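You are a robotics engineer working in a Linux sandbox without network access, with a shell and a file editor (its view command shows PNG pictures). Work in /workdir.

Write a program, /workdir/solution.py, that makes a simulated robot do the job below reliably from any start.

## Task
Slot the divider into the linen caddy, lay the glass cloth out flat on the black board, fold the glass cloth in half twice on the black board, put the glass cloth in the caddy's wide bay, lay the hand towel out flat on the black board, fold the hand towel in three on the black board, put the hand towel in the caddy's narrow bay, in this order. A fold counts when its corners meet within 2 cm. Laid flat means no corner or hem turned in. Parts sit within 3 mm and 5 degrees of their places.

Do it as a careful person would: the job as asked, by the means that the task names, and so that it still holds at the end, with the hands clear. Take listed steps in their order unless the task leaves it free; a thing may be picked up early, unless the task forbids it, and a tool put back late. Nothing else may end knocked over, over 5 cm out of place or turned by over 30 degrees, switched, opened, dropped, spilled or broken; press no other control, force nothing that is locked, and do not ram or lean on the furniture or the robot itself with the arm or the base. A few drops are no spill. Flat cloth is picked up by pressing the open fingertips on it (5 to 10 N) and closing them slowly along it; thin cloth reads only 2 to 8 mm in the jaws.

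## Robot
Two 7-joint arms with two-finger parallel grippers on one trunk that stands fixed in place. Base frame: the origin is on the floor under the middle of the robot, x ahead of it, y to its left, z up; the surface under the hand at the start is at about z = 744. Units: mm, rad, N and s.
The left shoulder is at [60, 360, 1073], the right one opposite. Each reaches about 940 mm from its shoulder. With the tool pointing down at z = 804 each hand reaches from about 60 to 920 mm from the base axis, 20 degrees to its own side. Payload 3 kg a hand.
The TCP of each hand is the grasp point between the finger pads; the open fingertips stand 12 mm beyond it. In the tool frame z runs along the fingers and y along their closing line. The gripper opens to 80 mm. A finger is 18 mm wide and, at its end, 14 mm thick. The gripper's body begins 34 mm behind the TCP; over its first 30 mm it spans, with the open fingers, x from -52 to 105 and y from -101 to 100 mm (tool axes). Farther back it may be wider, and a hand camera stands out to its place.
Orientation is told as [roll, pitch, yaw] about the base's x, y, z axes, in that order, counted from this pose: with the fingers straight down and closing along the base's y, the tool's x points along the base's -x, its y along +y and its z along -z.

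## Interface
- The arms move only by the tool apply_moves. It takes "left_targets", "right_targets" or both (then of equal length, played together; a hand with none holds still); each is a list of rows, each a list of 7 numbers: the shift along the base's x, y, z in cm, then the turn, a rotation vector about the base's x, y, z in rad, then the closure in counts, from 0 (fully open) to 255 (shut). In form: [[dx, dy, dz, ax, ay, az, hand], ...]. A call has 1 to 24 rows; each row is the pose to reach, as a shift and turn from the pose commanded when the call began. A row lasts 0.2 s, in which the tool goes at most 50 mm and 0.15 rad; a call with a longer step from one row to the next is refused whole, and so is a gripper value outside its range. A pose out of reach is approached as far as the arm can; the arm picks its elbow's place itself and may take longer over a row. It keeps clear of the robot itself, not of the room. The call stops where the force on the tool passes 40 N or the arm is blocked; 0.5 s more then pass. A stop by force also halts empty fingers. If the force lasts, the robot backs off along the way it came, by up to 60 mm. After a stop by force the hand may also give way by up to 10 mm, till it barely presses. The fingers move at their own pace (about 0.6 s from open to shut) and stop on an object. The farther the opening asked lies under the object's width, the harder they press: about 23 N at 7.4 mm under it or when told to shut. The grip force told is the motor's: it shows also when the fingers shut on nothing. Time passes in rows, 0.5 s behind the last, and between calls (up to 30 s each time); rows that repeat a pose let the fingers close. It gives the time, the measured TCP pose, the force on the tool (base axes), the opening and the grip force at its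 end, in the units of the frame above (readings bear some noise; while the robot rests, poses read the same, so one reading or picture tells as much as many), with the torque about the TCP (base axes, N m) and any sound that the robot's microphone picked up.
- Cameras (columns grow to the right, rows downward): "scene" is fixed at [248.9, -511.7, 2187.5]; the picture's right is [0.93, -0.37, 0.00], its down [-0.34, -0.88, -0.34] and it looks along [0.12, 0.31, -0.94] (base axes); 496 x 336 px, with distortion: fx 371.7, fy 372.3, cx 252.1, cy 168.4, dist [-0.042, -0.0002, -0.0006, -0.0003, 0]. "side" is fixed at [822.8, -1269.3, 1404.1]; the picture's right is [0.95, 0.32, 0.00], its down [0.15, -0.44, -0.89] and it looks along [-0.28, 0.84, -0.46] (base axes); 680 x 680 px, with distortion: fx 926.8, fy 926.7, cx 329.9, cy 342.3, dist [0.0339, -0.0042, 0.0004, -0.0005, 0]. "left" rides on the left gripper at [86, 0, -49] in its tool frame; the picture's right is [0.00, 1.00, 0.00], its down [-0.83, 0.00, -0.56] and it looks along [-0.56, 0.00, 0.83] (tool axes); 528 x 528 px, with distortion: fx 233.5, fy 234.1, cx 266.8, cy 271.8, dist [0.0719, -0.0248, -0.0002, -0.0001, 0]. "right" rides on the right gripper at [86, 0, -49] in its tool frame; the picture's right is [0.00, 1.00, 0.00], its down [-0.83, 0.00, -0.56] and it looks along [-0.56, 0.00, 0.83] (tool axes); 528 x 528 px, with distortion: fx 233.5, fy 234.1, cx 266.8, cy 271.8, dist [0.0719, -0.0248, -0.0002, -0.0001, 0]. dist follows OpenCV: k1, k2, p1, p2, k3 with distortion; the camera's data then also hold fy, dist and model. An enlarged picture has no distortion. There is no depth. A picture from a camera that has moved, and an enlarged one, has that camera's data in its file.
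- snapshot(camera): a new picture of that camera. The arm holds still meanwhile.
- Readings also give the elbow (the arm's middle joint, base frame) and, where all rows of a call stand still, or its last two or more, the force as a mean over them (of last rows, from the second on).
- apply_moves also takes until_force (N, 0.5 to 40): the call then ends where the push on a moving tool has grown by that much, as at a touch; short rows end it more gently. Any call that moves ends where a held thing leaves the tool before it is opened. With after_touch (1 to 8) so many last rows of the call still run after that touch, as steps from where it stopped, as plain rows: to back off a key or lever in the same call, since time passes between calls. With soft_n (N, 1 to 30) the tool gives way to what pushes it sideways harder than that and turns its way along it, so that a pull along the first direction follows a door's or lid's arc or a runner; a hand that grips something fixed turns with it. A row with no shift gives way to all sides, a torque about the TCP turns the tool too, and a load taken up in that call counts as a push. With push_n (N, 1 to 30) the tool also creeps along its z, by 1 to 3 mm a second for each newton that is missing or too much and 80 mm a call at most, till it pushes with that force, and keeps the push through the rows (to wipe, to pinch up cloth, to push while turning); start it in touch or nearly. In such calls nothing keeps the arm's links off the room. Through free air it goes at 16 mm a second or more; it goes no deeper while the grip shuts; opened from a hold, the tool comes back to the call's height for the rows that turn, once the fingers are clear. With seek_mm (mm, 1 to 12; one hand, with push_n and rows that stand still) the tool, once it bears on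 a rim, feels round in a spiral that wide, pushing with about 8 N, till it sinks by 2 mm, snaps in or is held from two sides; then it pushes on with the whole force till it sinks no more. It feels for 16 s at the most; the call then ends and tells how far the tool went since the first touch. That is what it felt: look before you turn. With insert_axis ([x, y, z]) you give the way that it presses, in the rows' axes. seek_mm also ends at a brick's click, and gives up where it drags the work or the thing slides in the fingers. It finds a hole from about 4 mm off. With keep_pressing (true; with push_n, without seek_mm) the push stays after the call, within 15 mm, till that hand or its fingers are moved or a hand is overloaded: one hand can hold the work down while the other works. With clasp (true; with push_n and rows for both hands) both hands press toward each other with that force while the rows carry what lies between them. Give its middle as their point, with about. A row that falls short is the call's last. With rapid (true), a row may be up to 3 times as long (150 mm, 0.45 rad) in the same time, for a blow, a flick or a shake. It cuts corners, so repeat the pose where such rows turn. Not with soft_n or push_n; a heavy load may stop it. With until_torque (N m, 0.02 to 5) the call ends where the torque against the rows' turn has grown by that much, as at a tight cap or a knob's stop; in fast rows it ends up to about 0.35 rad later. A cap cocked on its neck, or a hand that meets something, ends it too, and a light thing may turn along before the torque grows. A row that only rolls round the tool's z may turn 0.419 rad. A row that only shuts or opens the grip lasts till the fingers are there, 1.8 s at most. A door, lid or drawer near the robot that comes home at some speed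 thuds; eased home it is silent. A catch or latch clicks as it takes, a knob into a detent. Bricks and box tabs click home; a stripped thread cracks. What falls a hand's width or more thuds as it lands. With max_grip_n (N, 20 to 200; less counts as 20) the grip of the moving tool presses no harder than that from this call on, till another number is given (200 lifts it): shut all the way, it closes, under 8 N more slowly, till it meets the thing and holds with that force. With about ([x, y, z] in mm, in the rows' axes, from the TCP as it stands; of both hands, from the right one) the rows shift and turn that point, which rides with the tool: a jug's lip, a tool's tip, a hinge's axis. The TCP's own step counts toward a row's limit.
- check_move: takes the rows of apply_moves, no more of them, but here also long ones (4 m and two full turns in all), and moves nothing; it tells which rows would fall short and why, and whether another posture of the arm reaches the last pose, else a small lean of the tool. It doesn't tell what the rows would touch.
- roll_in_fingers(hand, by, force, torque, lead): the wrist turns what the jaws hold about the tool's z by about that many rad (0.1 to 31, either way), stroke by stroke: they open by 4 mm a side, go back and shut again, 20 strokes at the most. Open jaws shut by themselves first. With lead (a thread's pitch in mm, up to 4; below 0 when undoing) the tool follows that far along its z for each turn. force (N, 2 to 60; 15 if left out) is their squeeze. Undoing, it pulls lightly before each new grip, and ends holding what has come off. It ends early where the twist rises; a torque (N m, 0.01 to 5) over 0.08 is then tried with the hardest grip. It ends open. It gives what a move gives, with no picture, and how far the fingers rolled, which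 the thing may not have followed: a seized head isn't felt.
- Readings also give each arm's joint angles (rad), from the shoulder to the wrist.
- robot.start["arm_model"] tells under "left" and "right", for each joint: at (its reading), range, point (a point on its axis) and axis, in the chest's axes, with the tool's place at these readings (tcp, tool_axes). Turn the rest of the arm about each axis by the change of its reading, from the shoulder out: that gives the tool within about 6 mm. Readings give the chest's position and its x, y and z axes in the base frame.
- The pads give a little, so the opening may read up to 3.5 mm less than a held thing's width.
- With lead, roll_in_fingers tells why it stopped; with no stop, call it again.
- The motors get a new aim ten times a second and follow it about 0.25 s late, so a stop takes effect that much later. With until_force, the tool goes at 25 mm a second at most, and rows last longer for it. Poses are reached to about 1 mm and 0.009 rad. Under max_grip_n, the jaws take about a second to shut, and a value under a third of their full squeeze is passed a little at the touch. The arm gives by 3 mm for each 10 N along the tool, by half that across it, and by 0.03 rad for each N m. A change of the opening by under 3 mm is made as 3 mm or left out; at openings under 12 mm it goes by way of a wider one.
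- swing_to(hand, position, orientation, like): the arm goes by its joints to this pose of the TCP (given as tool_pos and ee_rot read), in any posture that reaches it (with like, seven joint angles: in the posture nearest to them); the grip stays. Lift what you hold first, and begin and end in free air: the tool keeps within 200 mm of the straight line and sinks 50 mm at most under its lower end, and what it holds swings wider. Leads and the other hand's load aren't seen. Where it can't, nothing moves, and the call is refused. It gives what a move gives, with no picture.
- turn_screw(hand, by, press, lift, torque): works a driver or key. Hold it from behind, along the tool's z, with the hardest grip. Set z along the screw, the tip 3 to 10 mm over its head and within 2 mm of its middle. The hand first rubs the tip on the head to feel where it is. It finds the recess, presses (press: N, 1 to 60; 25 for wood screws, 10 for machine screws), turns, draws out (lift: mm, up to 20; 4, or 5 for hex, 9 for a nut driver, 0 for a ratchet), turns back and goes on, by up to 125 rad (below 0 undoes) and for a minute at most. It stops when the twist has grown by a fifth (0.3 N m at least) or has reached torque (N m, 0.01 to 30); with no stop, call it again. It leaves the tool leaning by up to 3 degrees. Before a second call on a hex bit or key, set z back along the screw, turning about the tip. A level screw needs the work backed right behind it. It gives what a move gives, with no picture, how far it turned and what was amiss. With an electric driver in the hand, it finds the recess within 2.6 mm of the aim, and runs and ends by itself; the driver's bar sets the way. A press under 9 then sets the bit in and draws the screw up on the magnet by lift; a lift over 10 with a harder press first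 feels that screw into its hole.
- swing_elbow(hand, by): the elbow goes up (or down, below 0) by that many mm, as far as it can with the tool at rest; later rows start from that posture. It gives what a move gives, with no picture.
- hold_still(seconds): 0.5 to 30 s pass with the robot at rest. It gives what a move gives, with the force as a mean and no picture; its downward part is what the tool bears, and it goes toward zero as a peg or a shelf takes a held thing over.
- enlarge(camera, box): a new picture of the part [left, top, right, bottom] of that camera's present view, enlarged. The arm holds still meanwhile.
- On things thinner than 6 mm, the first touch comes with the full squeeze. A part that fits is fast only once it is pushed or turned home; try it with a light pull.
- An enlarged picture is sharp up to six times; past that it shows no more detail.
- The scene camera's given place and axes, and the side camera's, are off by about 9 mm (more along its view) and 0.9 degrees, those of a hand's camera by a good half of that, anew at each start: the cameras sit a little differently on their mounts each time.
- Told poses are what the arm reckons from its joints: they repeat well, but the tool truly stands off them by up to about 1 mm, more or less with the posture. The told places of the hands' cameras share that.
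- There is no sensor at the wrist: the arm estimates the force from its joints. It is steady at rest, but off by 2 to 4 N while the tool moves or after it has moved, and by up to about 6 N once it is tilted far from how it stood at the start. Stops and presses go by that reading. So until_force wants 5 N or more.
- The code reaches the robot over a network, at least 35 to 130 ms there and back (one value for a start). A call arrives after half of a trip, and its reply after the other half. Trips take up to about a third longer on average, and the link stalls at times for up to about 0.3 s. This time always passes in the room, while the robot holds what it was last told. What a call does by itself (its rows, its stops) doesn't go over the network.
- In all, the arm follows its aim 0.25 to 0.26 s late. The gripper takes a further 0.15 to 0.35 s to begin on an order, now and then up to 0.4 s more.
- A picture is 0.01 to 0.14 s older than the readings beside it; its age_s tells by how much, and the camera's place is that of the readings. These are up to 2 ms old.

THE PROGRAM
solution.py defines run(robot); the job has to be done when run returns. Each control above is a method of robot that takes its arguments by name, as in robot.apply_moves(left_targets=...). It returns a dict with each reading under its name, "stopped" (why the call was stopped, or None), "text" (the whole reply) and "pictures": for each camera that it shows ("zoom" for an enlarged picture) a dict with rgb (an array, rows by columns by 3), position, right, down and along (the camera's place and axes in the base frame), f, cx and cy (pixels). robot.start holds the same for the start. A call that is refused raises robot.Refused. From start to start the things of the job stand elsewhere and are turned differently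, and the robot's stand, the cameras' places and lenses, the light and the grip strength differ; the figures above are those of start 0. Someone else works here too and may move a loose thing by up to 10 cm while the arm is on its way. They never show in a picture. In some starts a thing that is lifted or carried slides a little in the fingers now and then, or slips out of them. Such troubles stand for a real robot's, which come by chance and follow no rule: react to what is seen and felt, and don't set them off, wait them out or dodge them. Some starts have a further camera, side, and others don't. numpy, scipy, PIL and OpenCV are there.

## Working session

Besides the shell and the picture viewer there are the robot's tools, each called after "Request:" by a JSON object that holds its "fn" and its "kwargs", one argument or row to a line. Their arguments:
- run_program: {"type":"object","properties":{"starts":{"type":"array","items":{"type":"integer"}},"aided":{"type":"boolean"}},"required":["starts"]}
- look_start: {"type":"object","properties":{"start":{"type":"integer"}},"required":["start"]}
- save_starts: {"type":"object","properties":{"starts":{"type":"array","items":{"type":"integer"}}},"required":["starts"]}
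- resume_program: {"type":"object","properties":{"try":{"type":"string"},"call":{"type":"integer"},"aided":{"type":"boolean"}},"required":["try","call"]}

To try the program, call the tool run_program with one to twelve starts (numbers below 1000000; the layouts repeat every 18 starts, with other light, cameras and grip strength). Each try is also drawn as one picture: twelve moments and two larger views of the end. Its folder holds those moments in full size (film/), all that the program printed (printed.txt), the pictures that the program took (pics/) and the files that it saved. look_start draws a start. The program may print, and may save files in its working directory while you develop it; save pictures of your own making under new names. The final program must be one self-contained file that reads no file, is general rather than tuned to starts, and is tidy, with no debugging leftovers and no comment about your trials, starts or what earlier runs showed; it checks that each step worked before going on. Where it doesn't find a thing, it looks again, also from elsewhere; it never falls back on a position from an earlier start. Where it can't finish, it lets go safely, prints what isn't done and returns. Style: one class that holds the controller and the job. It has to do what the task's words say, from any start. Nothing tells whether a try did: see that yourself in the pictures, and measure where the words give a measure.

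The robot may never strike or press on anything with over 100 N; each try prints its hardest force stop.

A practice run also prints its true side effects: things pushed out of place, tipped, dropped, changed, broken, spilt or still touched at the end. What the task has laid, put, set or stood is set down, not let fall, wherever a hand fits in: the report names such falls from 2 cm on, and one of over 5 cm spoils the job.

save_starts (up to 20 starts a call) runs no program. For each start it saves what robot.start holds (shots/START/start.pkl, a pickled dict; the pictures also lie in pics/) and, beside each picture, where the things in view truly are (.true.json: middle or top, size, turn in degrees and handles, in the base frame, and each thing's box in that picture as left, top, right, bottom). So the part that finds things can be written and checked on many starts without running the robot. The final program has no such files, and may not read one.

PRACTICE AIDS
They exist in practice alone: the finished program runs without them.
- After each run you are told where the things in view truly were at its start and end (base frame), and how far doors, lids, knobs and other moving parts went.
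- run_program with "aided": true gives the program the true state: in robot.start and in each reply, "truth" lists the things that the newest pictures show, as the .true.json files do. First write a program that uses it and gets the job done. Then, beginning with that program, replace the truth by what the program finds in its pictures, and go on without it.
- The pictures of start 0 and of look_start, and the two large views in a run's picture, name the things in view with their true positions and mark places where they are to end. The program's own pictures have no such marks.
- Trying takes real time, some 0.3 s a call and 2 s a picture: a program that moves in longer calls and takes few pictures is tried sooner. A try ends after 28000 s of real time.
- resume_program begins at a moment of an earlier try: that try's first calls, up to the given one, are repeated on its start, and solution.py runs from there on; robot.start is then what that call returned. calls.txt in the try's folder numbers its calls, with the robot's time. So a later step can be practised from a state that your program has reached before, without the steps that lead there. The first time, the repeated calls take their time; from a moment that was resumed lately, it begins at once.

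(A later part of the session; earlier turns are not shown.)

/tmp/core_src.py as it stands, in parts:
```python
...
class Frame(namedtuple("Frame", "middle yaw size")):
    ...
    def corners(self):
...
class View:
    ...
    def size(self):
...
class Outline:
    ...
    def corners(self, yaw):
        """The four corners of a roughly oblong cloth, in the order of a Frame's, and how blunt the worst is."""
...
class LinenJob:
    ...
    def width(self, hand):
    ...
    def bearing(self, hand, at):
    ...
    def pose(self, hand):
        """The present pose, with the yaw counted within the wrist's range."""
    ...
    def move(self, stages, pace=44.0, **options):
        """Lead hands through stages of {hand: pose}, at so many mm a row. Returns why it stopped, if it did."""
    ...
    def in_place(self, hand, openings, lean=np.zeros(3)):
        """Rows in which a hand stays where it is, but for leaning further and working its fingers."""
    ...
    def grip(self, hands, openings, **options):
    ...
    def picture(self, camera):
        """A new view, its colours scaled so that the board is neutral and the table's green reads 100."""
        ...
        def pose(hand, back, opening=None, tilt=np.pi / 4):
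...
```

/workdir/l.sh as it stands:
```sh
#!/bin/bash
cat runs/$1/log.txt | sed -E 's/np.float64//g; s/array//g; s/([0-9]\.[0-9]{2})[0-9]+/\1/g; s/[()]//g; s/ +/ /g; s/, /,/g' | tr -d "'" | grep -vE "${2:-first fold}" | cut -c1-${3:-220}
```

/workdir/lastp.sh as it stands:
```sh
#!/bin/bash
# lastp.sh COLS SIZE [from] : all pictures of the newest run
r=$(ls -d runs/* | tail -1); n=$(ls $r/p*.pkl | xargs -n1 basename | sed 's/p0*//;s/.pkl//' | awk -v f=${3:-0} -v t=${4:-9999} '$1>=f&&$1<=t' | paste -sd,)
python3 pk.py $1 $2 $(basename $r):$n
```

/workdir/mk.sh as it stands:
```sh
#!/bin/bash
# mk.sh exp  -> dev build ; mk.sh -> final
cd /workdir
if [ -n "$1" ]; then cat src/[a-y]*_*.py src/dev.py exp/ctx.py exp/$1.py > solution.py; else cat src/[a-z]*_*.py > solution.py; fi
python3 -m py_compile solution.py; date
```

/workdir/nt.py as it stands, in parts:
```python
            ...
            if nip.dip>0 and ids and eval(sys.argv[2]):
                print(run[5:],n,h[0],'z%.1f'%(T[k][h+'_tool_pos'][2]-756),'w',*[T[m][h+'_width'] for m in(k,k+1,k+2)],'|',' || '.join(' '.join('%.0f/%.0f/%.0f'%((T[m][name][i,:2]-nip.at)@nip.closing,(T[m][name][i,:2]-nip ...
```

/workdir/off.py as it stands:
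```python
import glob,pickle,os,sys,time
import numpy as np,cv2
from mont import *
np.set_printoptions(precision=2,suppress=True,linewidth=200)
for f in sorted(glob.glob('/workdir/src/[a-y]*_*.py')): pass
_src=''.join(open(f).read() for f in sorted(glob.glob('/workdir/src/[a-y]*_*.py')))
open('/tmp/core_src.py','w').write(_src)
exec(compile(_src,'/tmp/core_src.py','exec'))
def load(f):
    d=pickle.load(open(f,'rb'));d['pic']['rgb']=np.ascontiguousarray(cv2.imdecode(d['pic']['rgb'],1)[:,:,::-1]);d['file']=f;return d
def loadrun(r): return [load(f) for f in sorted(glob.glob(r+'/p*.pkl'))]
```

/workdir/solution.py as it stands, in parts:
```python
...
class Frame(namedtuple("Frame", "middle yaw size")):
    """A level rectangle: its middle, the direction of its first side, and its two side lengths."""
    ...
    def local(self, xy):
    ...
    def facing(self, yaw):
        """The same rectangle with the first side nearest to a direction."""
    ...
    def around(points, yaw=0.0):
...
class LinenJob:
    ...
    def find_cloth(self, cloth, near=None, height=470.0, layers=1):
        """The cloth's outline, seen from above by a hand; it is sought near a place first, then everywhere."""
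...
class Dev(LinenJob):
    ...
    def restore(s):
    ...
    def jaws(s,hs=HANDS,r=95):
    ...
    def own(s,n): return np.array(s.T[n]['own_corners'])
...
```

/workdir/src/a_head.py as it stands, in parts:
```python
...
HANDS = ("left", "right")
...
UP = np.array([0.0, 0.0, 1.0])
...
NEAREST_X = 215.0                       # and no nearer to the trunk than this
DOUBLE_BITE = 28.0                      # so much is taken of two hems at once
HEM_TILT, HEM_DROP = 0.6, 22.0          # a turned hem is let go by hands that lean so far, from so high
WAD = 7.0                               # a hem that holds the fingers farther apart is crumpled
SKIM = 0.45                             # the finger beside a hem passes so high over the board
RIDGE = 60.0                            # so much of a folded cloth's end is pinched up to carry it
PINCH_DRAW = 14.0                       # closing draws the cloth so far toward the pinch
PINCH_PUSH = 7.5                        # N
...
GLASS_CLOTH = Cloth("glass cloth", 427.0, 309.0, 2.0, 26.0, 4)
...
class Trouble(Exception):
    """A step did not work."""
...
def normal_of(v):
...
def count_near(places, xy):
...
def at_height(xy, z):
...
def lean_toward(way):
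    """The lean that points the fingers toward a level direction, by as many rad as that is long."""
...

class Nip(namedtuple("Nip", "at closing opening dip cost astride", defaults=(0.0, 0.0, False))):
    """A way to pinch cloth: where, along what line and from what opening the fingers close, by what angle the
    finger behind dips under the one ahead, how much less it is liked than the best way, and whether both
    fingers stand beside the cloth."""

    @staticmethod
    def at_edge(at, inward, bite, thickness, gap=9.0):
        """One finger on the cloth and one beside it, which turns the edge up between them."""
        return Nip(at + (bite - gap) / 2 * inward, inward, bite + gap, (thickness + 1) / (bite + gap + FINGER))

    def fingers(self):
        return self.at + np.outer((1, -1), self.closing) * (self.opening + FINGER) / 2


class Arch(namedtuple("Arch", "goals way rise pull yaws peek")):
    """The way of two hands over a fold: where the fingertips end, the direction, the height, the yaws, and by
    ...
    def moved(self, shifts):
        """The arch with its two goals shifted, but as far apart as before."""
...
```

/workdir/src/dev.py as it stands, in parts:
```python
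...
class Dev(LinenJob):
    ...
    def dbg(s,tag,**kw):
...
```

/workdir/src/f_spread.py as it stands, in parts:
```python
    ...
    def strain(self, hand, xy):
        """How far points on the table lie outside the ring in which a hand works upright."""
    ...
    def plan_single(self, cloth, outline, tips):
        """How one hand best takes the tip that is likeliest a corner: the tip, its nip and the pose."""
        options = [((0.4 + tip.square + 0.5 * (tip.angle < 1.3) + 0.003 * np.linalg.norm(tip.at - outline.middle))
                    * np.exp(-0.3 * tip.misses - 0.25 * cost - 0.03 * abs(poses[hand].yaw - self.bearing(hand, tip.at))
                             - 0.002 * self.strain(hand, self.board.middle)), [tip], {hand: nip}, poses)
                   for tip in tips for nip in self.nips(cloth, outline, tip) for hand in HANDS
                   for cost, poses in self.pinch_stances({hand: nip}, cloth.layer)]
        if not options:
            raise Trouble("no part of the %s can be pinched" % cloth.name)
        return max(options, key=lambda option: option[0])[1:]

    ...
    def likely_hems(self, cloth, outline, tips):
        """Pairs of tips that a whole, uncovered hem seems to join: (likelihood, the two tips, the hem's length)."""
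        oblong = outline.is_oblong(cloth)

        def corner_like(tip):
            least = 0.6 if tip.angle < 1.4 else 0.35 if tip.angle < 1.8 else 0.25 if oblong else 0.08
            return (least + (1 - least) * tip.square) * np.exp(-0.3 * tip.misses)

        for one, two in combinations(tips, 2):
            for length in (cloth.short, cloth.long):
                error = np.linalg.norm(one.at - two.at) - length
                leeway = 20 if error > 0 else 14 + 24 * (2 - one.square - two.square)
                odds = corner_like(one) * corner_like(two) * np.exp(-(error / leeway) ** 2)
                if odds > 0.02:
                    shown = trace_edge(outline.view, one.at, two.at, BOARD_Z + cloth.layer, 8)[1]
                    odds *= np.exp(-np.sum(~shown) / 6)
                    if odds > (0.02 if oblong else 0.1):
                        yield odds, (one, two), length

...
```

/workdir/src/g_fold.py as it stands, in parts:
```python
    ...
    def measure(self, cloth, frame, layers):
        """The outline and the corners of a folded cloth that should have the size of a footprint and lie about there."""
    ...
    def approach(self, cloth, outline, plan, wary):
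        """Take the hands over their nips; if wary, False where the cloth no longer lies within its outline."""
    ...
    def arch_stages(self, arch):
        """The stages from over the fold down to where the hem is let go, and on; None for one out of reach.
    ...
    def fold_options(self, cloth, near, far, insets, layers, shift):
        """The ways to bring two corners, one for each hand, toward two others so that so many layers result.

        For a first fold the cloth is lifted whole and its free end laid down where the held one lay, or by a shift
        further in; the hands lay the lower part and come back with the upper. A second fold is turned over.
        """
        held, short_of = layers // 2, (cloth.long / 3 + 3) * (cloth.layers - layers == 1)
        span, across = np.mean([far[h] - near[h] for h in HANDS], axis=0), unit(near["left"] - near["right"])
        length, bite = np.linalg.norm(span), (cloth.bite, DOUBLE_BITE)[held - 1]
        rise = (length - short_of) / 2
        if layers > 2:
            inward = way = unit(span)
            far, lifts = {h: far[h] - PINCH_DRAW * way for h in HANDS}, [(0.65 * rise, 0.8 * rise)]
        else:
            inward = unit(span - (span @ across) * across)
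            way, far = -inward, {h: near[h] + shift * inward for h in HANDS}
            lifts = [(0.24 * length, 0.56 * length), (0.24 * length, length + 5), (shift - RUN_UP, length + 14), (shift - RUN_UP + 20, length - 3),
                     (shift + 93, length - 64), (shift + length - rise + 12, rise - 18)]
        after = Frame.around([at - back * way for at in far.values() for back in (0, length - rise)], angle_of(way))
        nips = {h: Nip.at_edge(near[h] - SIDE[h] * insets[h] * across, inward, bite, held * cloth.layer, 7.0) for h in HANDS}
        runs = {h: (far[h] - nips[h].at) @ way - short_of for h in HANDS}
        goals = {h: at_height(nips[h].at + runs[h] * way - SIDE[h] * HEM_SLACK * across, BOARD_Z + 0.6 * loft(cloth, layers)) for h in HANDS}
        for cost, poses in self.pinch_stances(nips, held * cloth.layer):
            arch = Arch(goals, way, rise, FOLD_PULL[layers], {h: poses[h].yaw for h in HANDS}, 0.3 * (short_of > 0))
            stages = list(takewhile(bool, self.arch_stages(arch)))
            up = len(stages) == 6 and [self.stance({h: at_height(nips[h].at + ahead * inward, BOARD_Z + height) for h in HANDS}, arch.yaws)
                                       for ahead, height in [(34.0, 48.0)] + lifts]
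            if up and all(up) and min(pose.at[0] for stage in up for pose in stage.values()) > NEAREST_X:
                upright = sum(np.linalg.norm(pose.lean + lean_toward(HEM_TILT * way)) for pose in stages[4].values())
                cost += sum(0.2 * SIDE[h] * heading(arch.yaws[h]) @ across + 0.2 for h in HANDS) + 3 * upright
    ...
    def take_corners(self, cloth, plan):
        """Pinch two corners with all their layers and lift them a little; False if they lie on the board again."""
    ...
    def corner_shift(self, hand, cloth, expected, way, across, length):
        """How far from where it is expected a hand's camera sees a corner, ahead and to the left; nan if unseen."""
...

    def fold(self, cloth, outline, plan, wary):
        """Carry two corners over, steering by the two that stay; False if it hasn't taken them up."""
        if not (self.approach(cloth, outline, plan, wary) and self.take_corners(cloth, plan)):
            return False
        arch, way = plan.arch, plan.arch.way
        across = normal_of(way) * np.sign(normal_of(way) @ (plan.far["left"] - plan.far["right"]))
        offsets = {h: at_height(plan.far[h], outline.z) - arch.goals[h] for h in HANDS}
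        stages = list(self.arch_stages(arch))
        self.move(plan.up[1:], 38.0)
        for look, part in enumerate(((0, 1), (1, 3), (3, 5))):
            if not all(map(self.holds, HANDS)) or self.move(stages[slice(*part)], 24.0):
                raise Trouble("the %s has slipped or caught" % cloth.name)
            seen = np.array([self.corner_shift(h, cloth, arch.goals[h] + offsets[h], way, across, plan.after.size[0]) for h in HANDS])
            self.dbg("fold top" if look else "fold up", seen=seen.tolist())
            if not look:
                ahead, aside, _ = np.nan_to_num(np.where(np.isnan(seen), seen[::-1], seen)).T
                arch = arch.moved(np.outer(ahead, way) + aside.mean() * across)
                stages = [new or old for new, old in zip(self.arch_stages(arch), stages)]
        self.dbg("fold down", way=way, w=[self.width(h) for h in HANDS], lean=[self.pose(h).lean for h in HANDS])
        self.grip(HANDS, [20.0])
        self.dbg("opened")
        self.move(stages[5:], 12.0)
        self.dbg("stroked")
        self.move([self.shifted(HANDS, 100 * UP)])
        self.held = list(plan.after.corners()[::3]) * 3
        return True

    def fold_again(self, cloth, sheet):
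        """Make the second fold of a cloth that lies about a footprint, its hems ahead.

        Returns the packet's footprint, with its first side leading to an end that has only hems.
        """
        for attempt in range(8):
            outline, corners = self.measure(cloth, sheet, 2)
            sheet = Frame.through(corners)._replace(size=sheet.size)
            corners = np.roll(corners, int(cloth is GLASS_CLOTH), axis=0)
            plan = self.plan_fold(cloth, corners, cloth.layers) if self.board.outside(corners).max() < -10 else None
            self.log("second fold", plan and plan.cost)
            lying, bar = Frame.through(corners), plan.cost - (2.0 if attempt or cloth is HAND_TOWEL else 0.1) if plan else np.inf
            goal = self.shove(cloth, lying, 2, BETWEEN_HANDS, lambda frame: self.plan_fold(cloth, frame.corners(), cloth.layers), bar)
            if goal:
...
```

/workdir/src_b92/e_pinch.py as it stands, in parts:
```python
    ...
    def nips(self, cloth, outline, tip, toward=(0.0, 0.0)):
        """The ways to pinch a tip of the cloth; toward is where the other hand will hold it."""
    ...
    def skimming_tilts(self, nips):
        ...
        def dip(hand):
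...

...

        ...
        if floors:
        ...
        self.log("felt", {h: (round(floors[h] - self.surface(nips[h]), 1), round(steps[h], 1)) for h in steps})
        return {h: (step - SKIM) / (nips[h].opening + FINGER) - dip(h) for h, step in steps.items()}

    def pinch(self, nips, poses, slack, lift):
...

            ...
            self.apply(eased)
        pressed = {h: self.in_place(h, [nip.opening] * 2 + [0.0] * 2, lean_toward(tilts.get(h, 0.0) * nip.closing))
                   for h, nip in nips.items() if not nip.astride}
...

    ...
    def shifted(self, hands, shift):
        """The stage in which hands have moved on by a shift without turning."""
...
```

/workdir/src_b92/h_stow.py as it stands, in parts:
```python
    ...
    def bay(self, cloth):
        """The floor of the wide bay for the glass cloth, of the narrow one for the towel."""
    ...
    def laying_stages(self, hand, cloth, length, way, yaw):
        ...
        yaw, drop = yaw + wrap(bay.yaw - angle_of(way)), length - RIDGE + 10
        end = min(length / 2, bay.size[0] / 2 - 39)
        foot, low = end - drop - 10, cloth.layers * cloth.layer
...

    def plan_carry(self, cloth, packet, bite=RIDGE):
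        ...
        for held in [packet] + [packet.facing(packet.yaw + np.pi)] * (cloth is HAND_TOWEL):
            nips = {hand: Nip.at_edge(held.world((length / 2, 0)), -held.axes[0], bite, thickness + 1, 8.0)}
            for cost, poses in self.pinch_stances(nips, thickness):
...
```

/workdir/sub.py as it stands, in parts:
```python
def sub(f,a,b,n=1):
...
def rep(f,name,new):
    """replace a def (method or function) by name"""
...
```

```bash
cd /workdir && cat > /tmp/p.py <<'E'
from sub import *
A='src/a_head.py';E='src/e_pinch.py';F='src/f_spread.py';G='src/g_fold.py';H='src/h_stow.py'
sub(A,'HEM_TILT, HEM_DROP = 0.6, 22.0  ','HEM_TILT, HEM_DROP = 0.54, 22.0 ')
sub(A,'SKIM = 0.45                             # the finger beside a hem passes so high over the board',
 'SKIM = (0.45, -0.1)                     # the finger beside one hem, or several, aims so high over the board')
sub(A,'''"at closing opening dip cost astride", defaults=(0.0, 0.0, False))):''','''"at closing opening dip cost astride stacked", defaults=(0.0, 0.0, False, False))):''')
sub(A,'''than the best way, and whether both
    fingers stand beside the cloth."""''','''than the best way, whether both
    fingers stand beside the cloth, and whether they have to take several hems at once."""''')
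sub(E,'(step - SKIM)','(step - SKIM[nips[h].stacked])')
sub(E,'''        pressed = {h: self.in_place(h, [nip.opening] * 2 + [0.0] * 2, lean_toward(tilts.get(h, 0.0) * nip.closing))''',
'''        creep = 3.3 * np.arange(1 + 5 * any(nip.stacked for nip in nips.values()))
        pressed = {h: self.in_place(h, [nip.opening, *(nip.opening - creep), 0.0, 0.0], lean_toward(tilts.get(h, 0.0) * nip.closing))''')
sub(G,'''held * cloth.layer, 7.0) for h in HANDS}''','''held * cloth.layer, 7.0 / held)._replace(stacked=held > 1)
                for h in HANDS}''')
sub(H,'thickness + 1, 8.0)}','thickness + 1, 6.0)._replace(stacked=True)}')
sub(H,'end = min(length / 2, bay.size[0] / 2 - 39)','end = min(length / 2 - 25, bay.size[0] / 2 - 45)')
sub(F,'if odds > (0.02 if oblong else 0.1):','if odds > (0.02 if oblong else 0.035):')
sub(F,'''np.exp(-0.3 * tip.misses - 0.25 * cost - 0.03 * abs(poses[hand].yaw - self.bearing(hand, tip.at))
                             - 0.002 * self.strain(hand, self.board.middle)), [tip], {hand: nip}, poses)''',
'''np.exp(-0.3 * tip.misses - 0.25 * cost - 0.03 * abs(poses[hand].yaw - self.bearing(hand, tip.at))
                             - 0.002 * self.strain(hand, self.board.middle) - 0.7 * count_near(self.held, tip.at)),
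                    [tip], {hand: nip}, poses)''')
rep(G,'fold','''    def fold(self, cloth, outline, plan, wary):
        """Carry two corners over, steering by the two that stay; False if it hasn't taken them up.

        A lower part that has been laid with a corner turned in is lifted and laid again.
        """
        def go(stages, pace):
            if self.move(stages, pace) or not all(map(self.holds, HANDS)):
                raise Trouble("the %s has slipped or caught" % cloth.name)

        def look():
            return np.array([self.corner_shift(h, cloth, arch.goals[h] + offsets[h], way, across, plan.after.size[0]) for h in HANDS])

        if not (self.approach(cloth, outline, plan, wary) and self.take_corners(cloth, plan)):
            return False
        arch, way = plan.arch, plan.arch.way
        across = normal_of(way) * np.sign(normal_of(way) @ (plan.far["left"] - plan.far["right"]))
        offsets = {h: at_height(plan.far[h], outline.z) - arch.goals[h] for h in HANDS}
        stages = list(self.arch_stages(arch))
        for attempt in range(3 if plan.layers == 2 else 1):
            go(plan.up[1 + (attempt > 0):], 38.0)
            go(stages[:1], 24.0)
            seen = look()
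            self.dbg("fold up", seen=seen.tolist())
            if seen[0, 1] - seen[1, 1] > -12:
                break
        ahead, aside, _ = np.nan_to_num(np.where(np.isnan(seen), seen[::-1], seen)).T
        arch = arch.moved(np.outer(ahead, way) + aside.mean() * across)
        stages = [new or old for new, old in zip(self.arch_stages(arch), stages)]
        go(stages[1:5], 24.0)
        self.dbg("fold top", seen=look().tolist())
        self.dbg("fold down", way=way, w=[self.width(h) for h in HANDS], lean=[self.pose(h).lean for h in HANDS], goals=arch.goals)
        self.grip(HANDS, [20.0])
        self.dbg("opened")
        self.move(stages[5:], 12.0)
        self.dbg("stroked")
        self.move([self.shifted(HANDS, 100 * UP)])
        self.dbg("landed", pics=[self.picture(h).size for h in HANDS])
        self.held = list(plan.after.corners()[::3]) * 3
        return True
''')
E
PYTHONPATH=. python3 /tmp/p.py; python3 t14.py | cut -c1-150; grep -n "def rep" -A14 sub.py
```

```text
(525, 28)
  g [0 0]0.05 0.1 0.2 0.1 -0.0 [46  2]0.05 (-) shove1.4 2nd 1.0 [-68 -23]3.07 gap53 lean[0.14 0.14] carry 0.2 carry 0.2 4.1s
  h [0 0]0.05 0.0 -0.0 0.0 0.0 [38  1]0.05 (-0.0) 2nd -0.0 [-7  0]-3.09 gap95 lean[0.1 0.1] carry 0.2 carry 0.2 0.6s
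(675, -22)
  g [-25  20]0.00 0.3 0.2 0.0 0.0 [-71  19]-3.14 (-) shove1.5 2nd 1.0 [-124   29]3.02 gap53 lean[0.14 0.14] carry 0.2 carry 0.2 3.6s
  h [-55   0]0.05 0.0 0.2 0.0 0.0 [-53   0]-3.09 (0.7) 2nd 0.7 [-7  2]0.05 gap95 lean[0.1 0.1] carry 0.2 carry 0.2 0.7s
(625, -272)
  g [-20  30]0.05 0.4 0.2 0.0 0.1 [-106   25]-3.09 (-) shove-1.4 2nd 2.2 [-119   45]-2.97 gap45 lean[0.16 0.14] carry 0.2 carry 0.2 4.6s
  h [-25  15]0.45 0.9 1.2 0.9 0.9 [-26  14]0.45 (1.6) 2nd 1.6 [-67  -5]-2.69 gap56 lean[0.13 0.13] carry 0.2 carry 0.2 2.6s
(525, -222)
  g [5 5]0.10 0.1 0.2 0.8 0.1 [-28   1]0.10 (-) shove1.4 2nd 1.2 [-68  79]3.12 gap53 lean[0.14 0.14] carry 0.2 carry 0.2 4.4s
  h [ 0 30]0.05 0.1 0.1 0.0 0.0 [38 31]0.05 (-0.0) 2nd -0.0 [-7 29]-3.09 gap71 lean[0.1 0.1] carry 0.2 carry 0.2 1.2s
(575, -22)
  g [0 0]0.05 0.1 0.5 0.1 0.0 [6 0]0.05 (-) shove1.2 2nd 1.0 [-104   44]2.78 gap53 lean[0.14 0.14] carry 0.2 carry 0.2 3.9s
  h [0 0]0.05 0.0 0.0 0.0 0.0 [38  1]0.05 (0.0) 2nd 0.0 [-7  0]-3.09 gap95 lean[0.1 0.1] carry 0.2 carry 0.2 0.8s
(625, 28)
  g [-25 -19]0.00 0.0 0.9 0.4 0.1 [-58 -20]0.00 (-) shove-1.5 2nd 1.0 [-124  -35]-3.02 gap53 lean[0.14 0.14] carry 0.2 carry 0.2 3.5s
  h [-30 -10]0.05 0.0 0.2 0.0 0.0 [ 8 -8]0.05 (-0.0) 2nd -0.0 [-37 -10]-3.09 gap95 lean[0.1 0.1] carry 0.2 carry 0.2 0.8s
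(575, -322)
  g [-5 15]0.15 0.2 1.9 0.2 0.3 [27 19]-2.99 (-) shove-1.7 2nd 1.6 [-118   79]3.12 gap63 lean[0.26 0.11] carry 0.2 carry 0.2 4.8s
  h [-25  15]0.40 0.9 1.2 1.0 1.0 [-26  14]0.40 (1.6) 2nd 1.6 [-68  -3]-2.74 gap53 lean[0.13 0.13] carry 0.2 carry 0.2 2.4s
(525, -72)
  g [5 0]0.05 0.1 0.1 0.1 0.0 [51  2]0.05 (-) shove1.4 2nd 1.1 [58 66]-0.07 gap53 lean[0.14 0.14] carry 0.2 carry 0.2 4.8s
  h [0 0]0.05 0.0 0.0 0.0 0.0 [38  1]0.05 (0.0) 2nd 0.0 [-7  0]-3.09 gap93 lean[0.1 0.1] carry 0.2 carry 0.2 0.9s
(525, -372)
  g [-5 15]0.15 0.2 2.1 0.4 0.6 [27 19]-2.99 (-) shove-1.2 2nd 2.8 [48 49]0.56 gap44 lean[0.26 0.26] carry 0.2 carry 0.2 4.5s
  h [-25  15]0.40 0.9 1.6 1.1 1.1 [-26  14]0.40 (1.6) 2nd 1.6 [-68  -3]-2.74 gap47 lean[0.13 0.13] carry 0.2 carry 0.2 2.6s
(625, -222)
  g [-20  30]0.05 0.4 0.2 0.0 0.1 [-106   25]-3.09 (-) shove1.4 2nd 1.2 [-129   75]3.07 gap58 lean[0.23 0.11] carry 0.2 carry 0.2 4.3s
  h [-55  60]0.05 0.3 0.1 0.0 0.1 [-93  58]-3.09 (0.1) 2nd 0.1 [-47  60]0.05 gap86 lean[0.1 0.1] carry 0.2 carry 0.2 1.2s
(525, -272)
  g [ 0 10]0.15 0.2 0.3 0.7 0.2 [-32   5]0.15 (-) shove1.4 2nd 1.1 [-68  74]-3.11 gap53 lean[0.14 0.14] carry 0.2 carry 0.2 5.2s
  h [-10  45]0.10 0.2 0.8 0.3 0.0 [-51  40]0.10 (0.7) 2nd 0.7 [-96  36]-3.04 gap60 lean[0.1 0.1] carry 0.2 carry 0.2 1.7s
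3:def rep(f,name,new):
4-    """replace a def (method or function) by name"""
5-    import re
6-    s=open(f).read();m=re.search(r'^( *)def %s\(.*?(?=^\1(?:def |@|# ---|class )|^(?:def|class|#) |\Z)'%name,s,re.S|re.M);assert m,(f,name)
7-    tail=re.search(r'\n*\Z',m.group(0)).group(0)
8-    open(f,'w').write(s[:m.start()]+(new.strip('\n')+tail if new.strip() else '')+s[m.end():])
```

```bash
cd /workdir && ./mk.sh e33 && python3 /tmp/undef.py solution.py; ls -d runs/091_start69*
```

```text
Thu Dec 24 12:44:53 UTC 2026
self.?  {'closing', 'leeway', 'yaw', '_replace', 'tries', 'rounds', 'at', 'goals', 'flipcost'}
unused {'jaws', '__getattr__', 'json', 'work'}
runs/091_start69
```

Request:
{"fn": "resume_program", "kwargs": {
  "try": "091_start69",
  "call": 185,
  "aided": true
}}

```text
start 69: the program ran to its end; ended at 489 s after 108 calls; force stops 0; side effects: none; picture: runs/097_start69/film.png
truly, at the start (base frame, mm): divider middle [805.0, -633.0, 766.0], turned -20.0 degrees; glass cloth middle [531.0, 175.0, 768.0], its own corners [[546.0, 149.0, 741.0], [544.0, 69.0, 761.0], [598.0, 175.0, 741.0], [450.0, 274.0, 741.0]], 14% lying open; black board top [625.0, -222.0, 744.0], turned -90.0 degrees; caddy's wide bay top [530.0, -736.0, 746.0], turned -90.0 degrees; hand towel middle [808.0, 131.0, 761.0], its own corners [[830.0, 114.0, 743.0], [801.0, 19.0, 768.0], [858.0, 46.0, 752.0], [887.0, 229.0, 749.0]], 30% lying open; caddy's narrow bay top [530.0, -551.0, 746.0], turned -90.0 degrees; linen caddy middle [530.0, -655.0, 767.0], turned -90.0 degrees
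truly, at the end (base frame, mm): divider middle [531.0, -631.0, 772.0], turned -90.0 degrees; glass cloth middle [552.0, -163.0, 751.0], its own corners [[498.0, -287.0, 750.0], [470.0, -273.0, 745.0], [668.0, -155.0, 745.0], [475.0, -274.0, 745.0]], 28% lying open; black board top [625.0, -222.0, 744.0], turned -90.0 degrees; caddy's wide bay top [531.0, -735.0, 746.0], turned -90.0 degrees; hand towel middle [634.0, 186.0, 755.0], its own corners [[529.0, 128.0, 747.0], [541.0, 156.0, 753.0], [674.0, 96.0, 746.0], [567.0, 229.0, 743.0]], 31% lying open; caddy's narrow bay top [531.0, -550.0, 746.0], turned -90.0 degrees
```

```bash
cd /workdir; ./l.sh '097*' xxxx 230; ./lastp.sh 5 380 8
```

```text
[4 326|5] DBG measured {layers: 2,size: [215.,312.],errors: [ 1.9,2. ,-3. ,10. ],blunt: 7.27,strays: 5.44} [[409,-202,755],[637,-396,757],[641,-397,745],[404,-193,745]] 0.51
[4 326|5] second fold None
[8 336|44] slid [ 597.3 -159.4 746.3] [ 0.4 -2.5 8.9]
[14 341|61] DBG measured {layers: 2,size: [215.,312.],errors: [ 2.8,2.7,-3.5,6.2],blunt: 7.64,strays: 5.73} [[441,-289,755],[737,-246,757],[740,-243,745],[430,-287,745]] 0.5
[14 341|61] second fold 1.53
[17 345|72] DBG pair {shown: 1.0,count: 1054} [[441,-289,755],[737,-246,757],[740,-243,745],[430,-287,745]] 0.5
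[20 351|94] felt {left: 0.4,2.4,right: 1.0,2.3}
[21 358|139] pinched [left,True,2.76,2.6,23.8,7.3,right,True,3.15,2.6,8.0,7.5]
[22 359|144] lifted [2.6,2.6]
[24 360|153] DBG behind {hand: right,shade: [0.8,0.92,0.96,1.05],w: 2.6,f: 7.8} [[456,-288,752],[694,-228,795],[754,-231,748],[442,-281,745]] 0.45
[34 372|195] DBG measured {layers: 2,size: [215.,312.],errors: [ -0. ,4.8,-12.2,3.8],blunt: 8.6,strays: 8.98} [[457,-288,752],[739,-216,758],[755,-237,745],[442,-281,745]] 0.5
[34 372|195] second fold 1.64
[37 376|205] DBG pair {shown: 1.0,count: 1277} [[457,-288,752],[739,-216,758],[755,-237,745],[442,-281,745]] 0.5
[42 384|236] felt {left: 1.4,1.9,right: 1.0,2.2}
[43 392|278] pinched [left,True,3.36,7.4,3.5,7.6,right,True,3.34,5.4,3.4,7.3]
[44 394|289] lifted [2.2,2.2]
[46 395|297] DBG behind {hand: right,shade: [1.07,1.18,1.22,1.31],w: 2.2,f: 24.0} [[465,-289,752],[708,-224,795],[763,-235,745],[450,-283,745]] 0.49
[56 406|339] DBG measured {layers: 2,size: [215.,312.],errors: [-5. ,15. ,-6.2,4.9],blunt: 9.44,strays: 8.91} [[468,-291,751],[757,-219,756],[765,-237,745],[450,-283,745]] 0.51
[56 406|339] second fold 1.63
[59 411|348] DBG pair {shown: 1.0,count: 1372} [[468,-291,751],[757,-219,756],[765,-237,745],[450,-283,745]] 0.51
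[62 416|367] felt {left: 1.6,2.2,right: 0.8,2.5}
[63 429|435] pinched [left,True,3.67,5.8,3.2,7.9,right,True,3.15,2.2,24.3,7.7]
[64 430|442] lifted [2.6,2.2]
[66 431|450] DBG behind {hand: right,shade: [0.93,1.01,1.05,1.09],w: 2.2,f: 23.9} [[483,-287,751],[724,-224,800],[777,-232,745],[464,-278,745]] 0.48
[76 443|486] DBG measured {layers: 2,size: [215.,312.],errors: [ 5.6,-5.4,-8.3,1.5],blunt: 9.84,strays: 22.61} [[486,-290,751],[777,-216,756],[776,-235,745],[464,-278,745]] 0.51
[76 443|486] second fold 2.24
[79 447|494] DBG pair {shown: 0.99,count: 1296} [[486,-290,751],[777,-216,756],[776,-235,745],[464,-278,745]] 0.51
[82 453|513] felt {left: 2.6,2.1,right: 0.2,2.7}
[83 460|547] pinched [left,True,4.62,5.8,3.4,7.4,right,True,2.82,7.7,22.1,7.5]
[84 462|554] lifted [2.2,1.9]
[86 463|562] DBG behind {hand: right,shade: [0.21,0.29,0.38,1.22],w: 1.9,f: 8.4} [[498,-287,751],[746,-232,810],[787,-235,745],[475,-273,745]] 0.48
[90 466|581] DBG fold up {seen: [[3.0,1.0,26.0],[26.0,15.0,40.0]]} [[498,-287,751],[647,-246,894],[735,-159,745],[475,-273,745]] 0.36
[93 471|613] DBG fold top {seen: [[1.0,-6.0,25.0],[2.0,6.0,0.0]]} [[498,-287,751],[484,-266,789],[668,-155,745],[475,-273,745]] 0.28
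[95 471|618] DBG fold down {way: [-1. ,-0.2],w: [2.2,1.9],lean: [[-0.1,-0.6,0. ],[ 0.2,-0.5,0. ]],goals: {left: [ 457.8,-105.4,751.9],right: [ 474.5,-255.7,751.9]}} [[498,-287,751],[484,-266,789],[668,-155,745],[475,-273,745]] 0.2
[97 474|628] DBG opened {} [[498,-287,751],[479,-268,779],[669,-155,745],[475,-273,745]] 0.28
[100 476|639] DBG stroked {} [[498,-287,750],[470,-273,745],[668,-155,745],[475,-274,745]] 0.28
[103 477|644] DBG landed {pics: [[528,528],[528,528]]} [[498,-287,750],[470,-273,745],[668,-155,745],[475,-274,745]] 0.28
[106 480|652] untwist left 266.10 [0.56,-1.06,-1.02,2.43,-0.85,1.49,-0.03]
[107 485|657] untwisted [-1.06,-0.48,0.29,2.50,0.15,1.10,-0.87]
[107 485|657] untwist right -109.46 [-0.45,0.61,1.07,1.56,-0.45,1.62,0.31]
[108 489|662] untwisted [0.43,0.36,-0.07,1.59,0.01,1.53,-0.01]
[108 489|662] DBG measured {layers: 4,size: [154.6,230.7],errors: [ 15.5,-14.6,-5.3,-37.2],blunt: 2.92,strays: 40.07} [[498,-287,750],[470,-273,745],[668,-155,745],[475,-274,745]] 0.28
[108 489|662] EXC Traceback most recent call last:
 File "solution.py",line 2114,in run
 try: j.main
 ~~~~~~^^
 File "solution.py",line 2135,in main
 s.measurec,p.facingp.yaw+np.pi/2,c.layers
 ~~~~~~~~~^^^^^^^^^^^^^^^^^^^^^^^^^^^^^^^^^^^^
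 File "solution.py",line 1719,in measure
 raise Trouble"the %s isnt folded true" % cloth.name
<run_path>.Trouble: the glass cloth isnt folded true

[108 489|662] END
```

View /workdir/view/a.png

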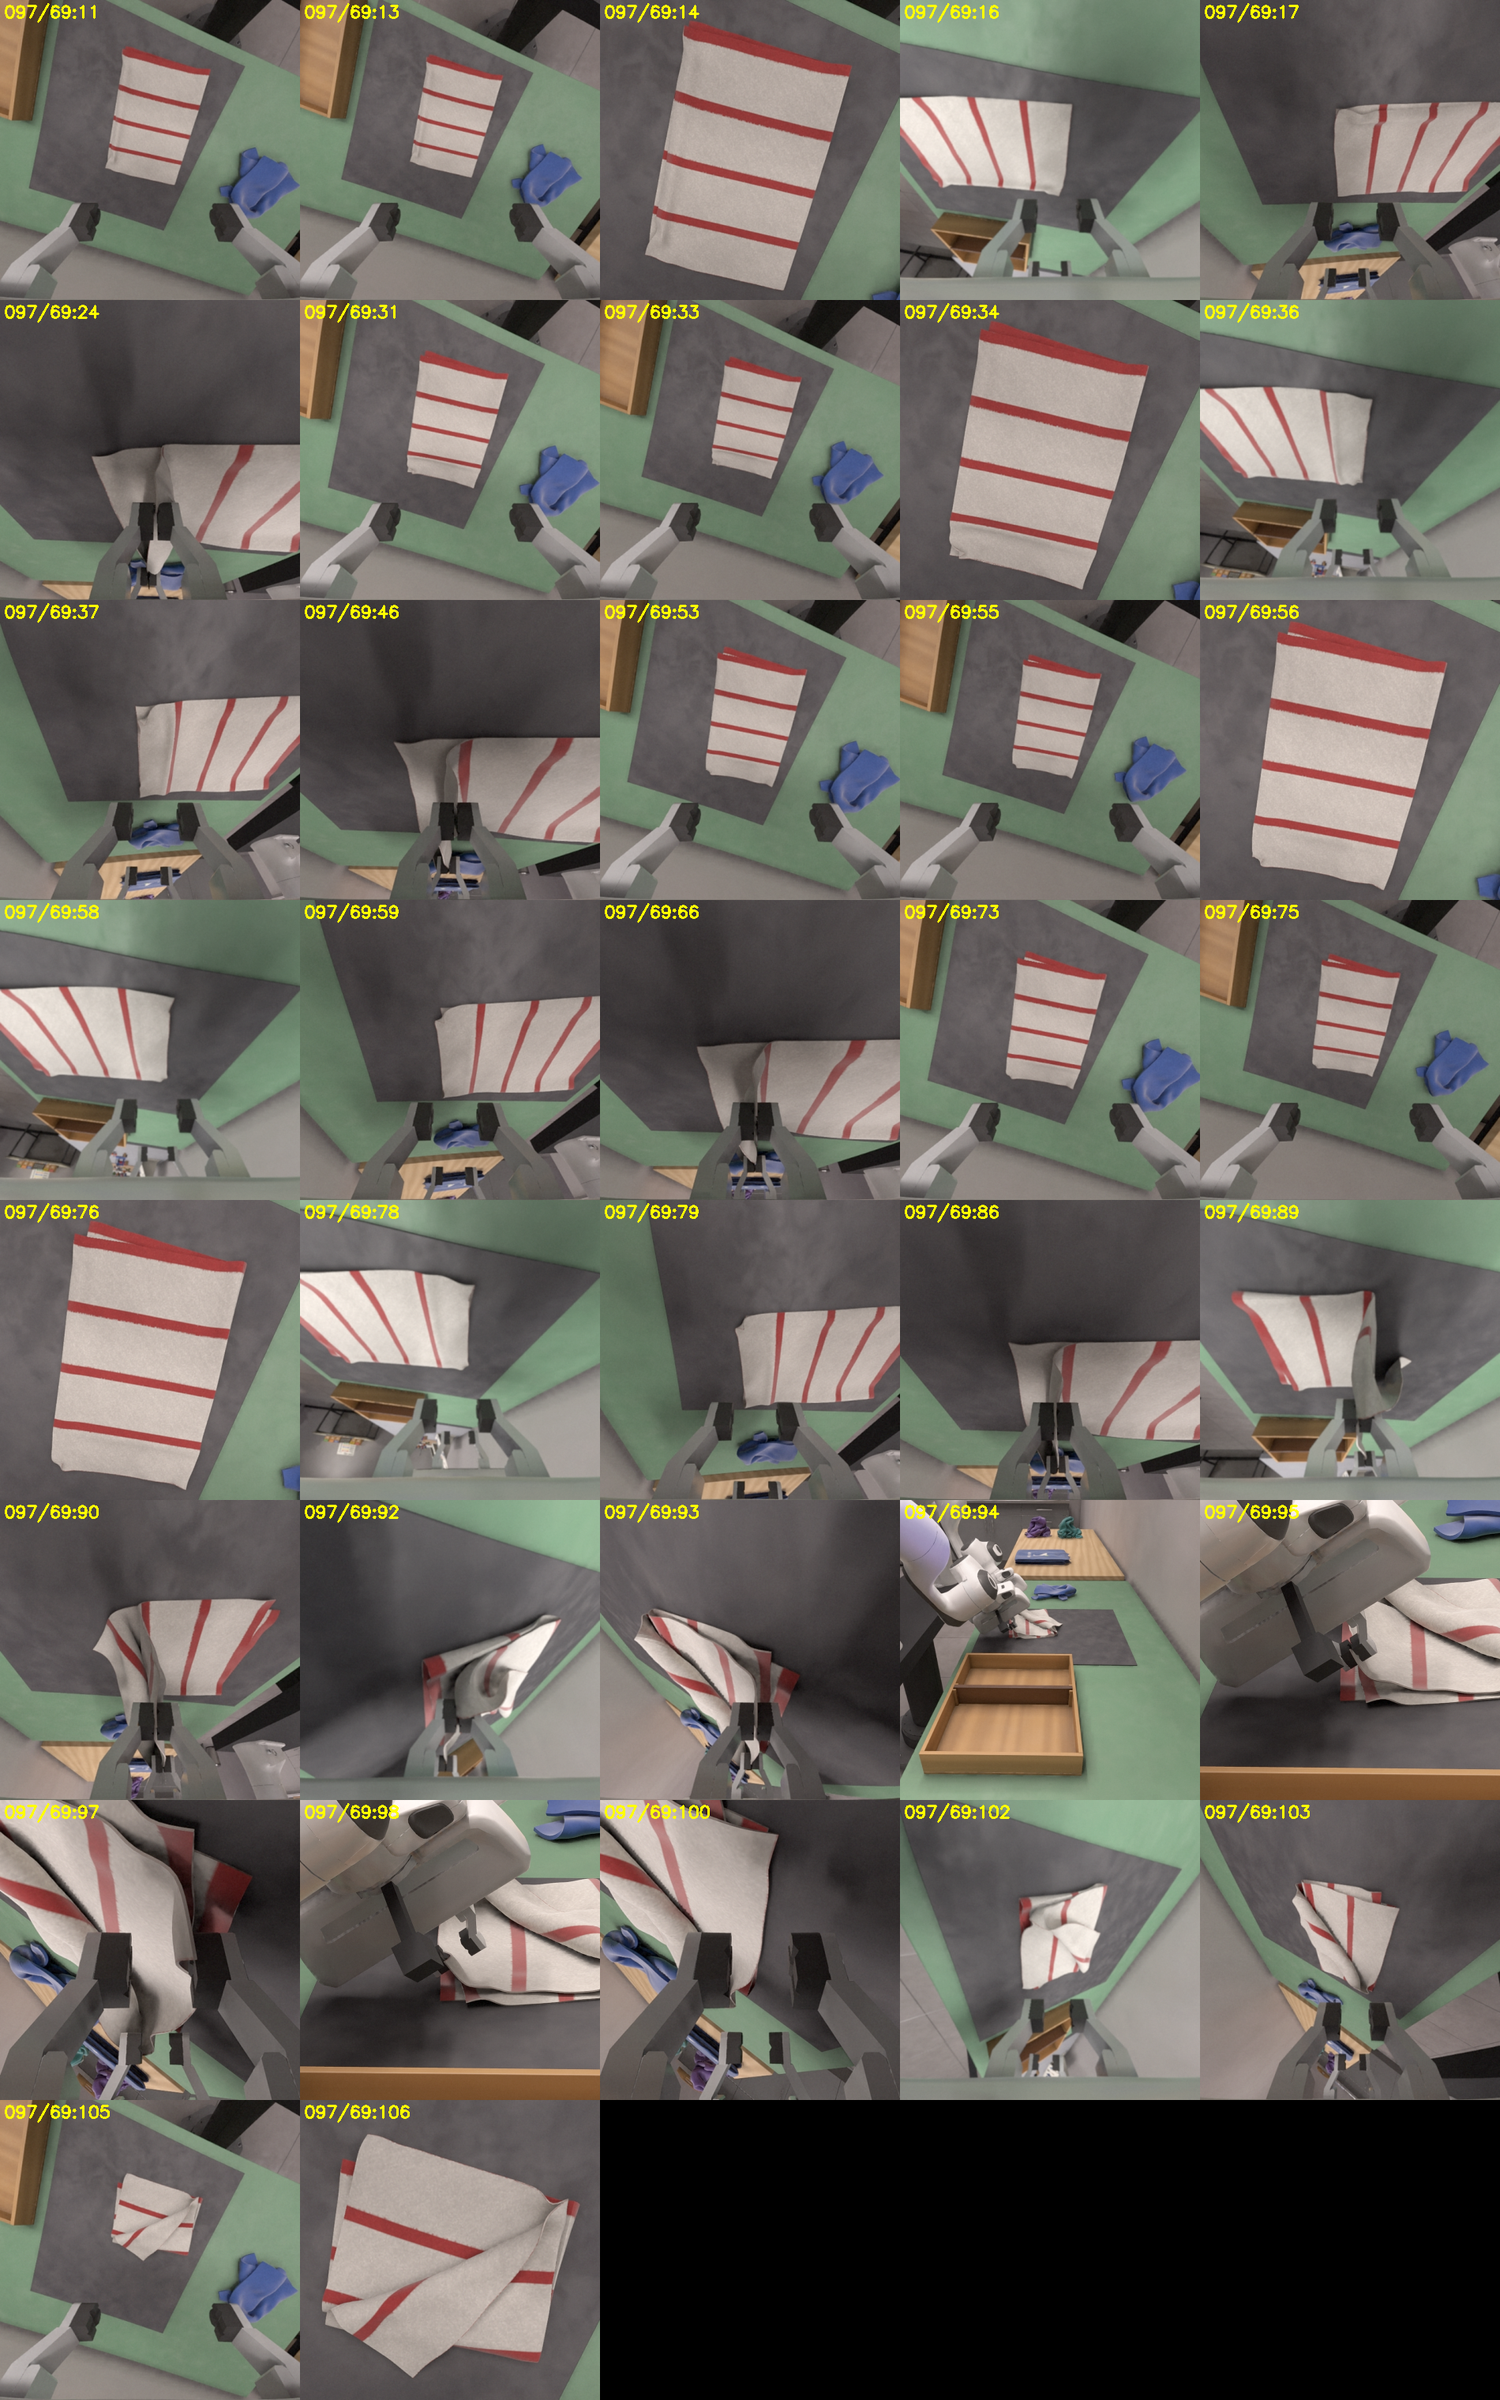

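```bash
cd /workdir && sed -i 's/for m in range(k-1,k+3))/for m in range(k,k+5) if m in T)/; s/for m in(k,k+1,k+2)\]/for m in(k+1,k+2,k+3)]/' nt.py && python3 nt.py '09[2-7]*' 'fold and len(ids)==2 and name[0]=="g"' | cut -c1-200; awk '/^# (19|20|21|22) /,/^T hand/' runs/097*/texts.txt | grep -vE "joint|elbow|chest|^left|T hand" | cut -c1-330
```

```text
092_start69 7 r z4.0 w 35.2 5.8 2.6 | -11/-16/1 -11/-16/1 -5/-13/1 7/-7/23 33/-7/43 || -1/-19/3 -2/-19/3 1/-17/17 7/-18/43 34/-17/62
093_start69 17 r z4.1 w 35.2 2.6 2.6 | -11/-15/1 -12/-15/1 0/-8/9 8/-10/34 33/-12/52 || -2/-19/3 -3/-18/3 0/-15/13 8/-17/37 33/-18/56
094_start69 7 r z4.0 w 35.2 2.6 2.6 | -10/-15/1 -11/-16/1 -0/-10/1 8/-9/26 33/-10/45 || -1/-19/3 -2/-19/3 -0/-17/17 8/-18/42 35/-18/61
095_start69 17 r z3.7 w 35.5 2.2 2.2 | -9/19/1 -10/19/1 -6/14/1 -4/12/23 22/13/46 || -8/22/10 -9/21/10 -1/10/21 8/11/44 34/11/66
097_start69 17 r z4.1 w 31.4 2.6 2.6 | -11/19/1 -11/18/1 -9/15/1 -22/17/1 -25/10/4 || -7/21/13 -8/20/12 -1/-3/4 8/-3/26 34/-2/50
097_start69 37 r z3.9 w 30.7 32.0 31.7 | -10/24/1 -10/24/1 -10/24/1 -10/24/1 -17/16/1 || 3/0/14 3/0/14 3/-1/14 4/-1/13 1/3/6
097_start69 59 r z3.7 w 31.4 2.2 2.2 | -4/21/1 -4/21/1 -13/19/0 -14/20/1 -16/18/1 || 2/2/11 3/4/13 -1/1/11 9/2/34 35/2/56
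097_start69 79 r z3.2 w 31.0 7.7 1.9 | 4/21/1 4/21/1 1/21/1 -4/24/1 -6/23/1 || 1/2/12 2/3/11 3/2/10 7/10/45 35/13/66
# 19 apply_moves {'push_n': 7.5, 'left_targets': (5, [0.0, 0.0, 0.0, 0.0, 0.0, 0.0, 155.0]), 'right_targets': (5, [0.0, 0.0, 0.0, 0.0, 0.0, 0.0, 155.0])} 
 time_s: 349.5
right_tool_pos: [728.4, -226.5, 760.1]
right_ee_rot: [0.108, -0.077, 1.714]
right_force: [-1.4, -0.9, 5.2]
right_mean force: [-0.08, -0.71, 3.2]
right_ft_torque: [-0.14, -0.14, -0.05]
right_width: 31.0
right_finger_force: 0.0
T glass cloth [[441.0, -289.0, 755.0], [738.0, -245.0, 757.0], [741.0, -243.0, 745.0], [430.0, -287.0, 745.0]]
# 20 apply_moves {'push_n': 7.5, 'left_targets': (3, [0.0, 0.0, 0.0, 0.01, -0.08, -0.0, 155.0]), 'right_targets': (3, [0.0, 0.0, 0.0, 0.01, -0.08, -0.0, 155.0])} 
 time_s: 350.7
right_tool_pos: [728.4, -225.8, 758.8]
right_ee_rot: [0.03, -0.077, 1.721]
right_force: [-0.6, 0.4, 6.3]
right_mean force: [-0.49, 0.1, 5.99]
right_ft_torque: [-0.43, 0.04, 0.0]
right_width: 31.4
right_finger_force: 0.3
T glass cloth [[441.0, -289.0, 755.0], [738.0, -244.0, 756.0], [741.0, -242.0, 745.0], [430.0, -287.0, 745.0]]
# 21 apply_moves {'push_n': 7.5, 'left_targets': (9, [0.0, 0.0, 0.0, -0.0, 0.03, 0.0, 255.0]), 'right_targets': (9, [0.0, 0.0, 0.0, -0.0, 0.02, -0.0, 255.0])} 
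 time_s: 358.4
right_tool_pos: [728.7, -225.8, 759.1]
right_ee_rot: [0.049, -0.079, 1.721]
right_force: [0.3, 0.9, 7.5]
right_mean force: [0.03, 0.36, 7.51]
right_ft_torque: [-0.18, 0.02, -0.09]
right_width: 2.6
right_finger_force: 8.0
T glass cloth [[456.0, -288.0, 752.0], [728.0, -222.0, 748.0], [739.0, -239.0, 745.0], [442.0, -281.0, 745.0]]
# 22 apply_moves {'left_targets': (1, [-0.78, -0.1, 2.72, 0.0, -0.0, -0.0, 255.0]), 'right_targets': (1, [-0.78, -0.13, 2.72, 0.0, -0.0, 0.0, 255.0])} 
 time_s: 359.2
right_tool_pos: [719.7, -227.2, 780.4]
right_ee_rot: [0.052, -0.08, 1.721]
right_force: [-1.2, 1.6, 1.2]
right_ft_torque: [-0.1, -0.1, 0.04]
right_width: 2.6
right_finger_force: 6.8
T glass cloth [[456.0, -288.0, 752.0], [719.0, -224.0, 770.0], [752.0, -239.0, 745.0], [442.0, -281.0, 745.0]]
```

```bash
cd /workdir && cat > /tmp/p.py <<'E'
from sub import *
A='src/a_head.py';E='src/e_pinch.py';F='src/f_spread.py';G='src/g_fold.py';H='src/h_stow.py'
sub(A,'SKIM = (0.45, -0.1)','SKIM = (0.45, 0.25)')
sub(A,'DOUBLE_BITE = 28.0','DOUBLE_BITE = 38.0')
sub(E,'''        creep = 3.3 * np.arange(1 + 5 * any(nip.stacked for nip in nips.values()))
        pressed = {h: self.in_place(h, [nip.opening, *(nip.opening - creep), 0.0, 0.0], lean''','''        pressed = {h: self.in_place(h, [nip.opening] * 2 + [0.0] * 2, lean''')
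sub(G,'7.0 / held)','7.0)')
sub(G,'far[h] - PINCH_DRAW * way','far[h] - bite / 2 * way')
sub(G,'''runs = {h: (far[h] - nips[h].at) @ way - short_of for h in HANDS}''','''runs = {h: (far[h] - nips[h].at) @ way - short_of - flap for h in HANDS}''')
sub(G,'''        rise = (length - short_of) / 2
''','''        rise, flap = (length - short_of) / 2, HEM_FLAP * (held > 1)
''')
sub(G,'arch = Arch(goals, way, rise, ','arch = Arch(goals, way, rise - flap, ')
sub(A,'PINCH_DRAW = 14.0                       # closing draws the cloth so far toward the pinch','HEM_FLAP = 15.0                         # so much of two hems is doubled over in the fingers')
E
PYTHONPATH=. python3 /tmp/p.py
cat > exp/e33.py <<'E'
VAR=44
class Exp(Dev):
    sidepics=("opened","stroked");tries=1;rounds=1;leeway=80;fine=True;drag_pace=VAR;cnt=0
    def shove(s,c,f,l,t,p,bar=np.inf): return super().shove(c,f,l,t,p,bar-2)
    def take_corners(s,*a):
        s.cnt+=1;assert s.cnt<3
        return super().take_corners(*a)
    def stays_behind(s,*a):
        s.jaws(HANDS,80);return super().stays_behind(*a)
    def untwist(s):pass
    def main(s):
        s.restore();c=GLASS_CLOTH;s.cur=c.name
        o=s.find_cloth(c,s.board.middle,380.,2);P=Frame.around(o.points);P=P.facing(P.yaw+np.pi/2*np.argmin(P.size))
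        if P.local(s.own(c.name).mean(0))[0]<0:P=P.facing(P.yaw+np.pi)
        fc=s.find_cloth;s.find_cloth=lambda *a:(setattr(s,'find_cloth',fc),o)[1]
        p=s.fold_again(c,P._replace(size=np.array([215.,312.])))
        s.measure(c,p.facing(p.yaw+np.pi/2),c.layers)
E
./mk.sh e33 && python3 /tmp/undef.py solution.py
```

```text
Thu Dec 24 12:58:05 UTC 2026
self.?  {'at', 'leeway', 'goals', 'tries', 'flipcost', 'rounds', '_replace', 'closing', 'yaw'}
unused {'json', 'work', '__getattr__'}
```

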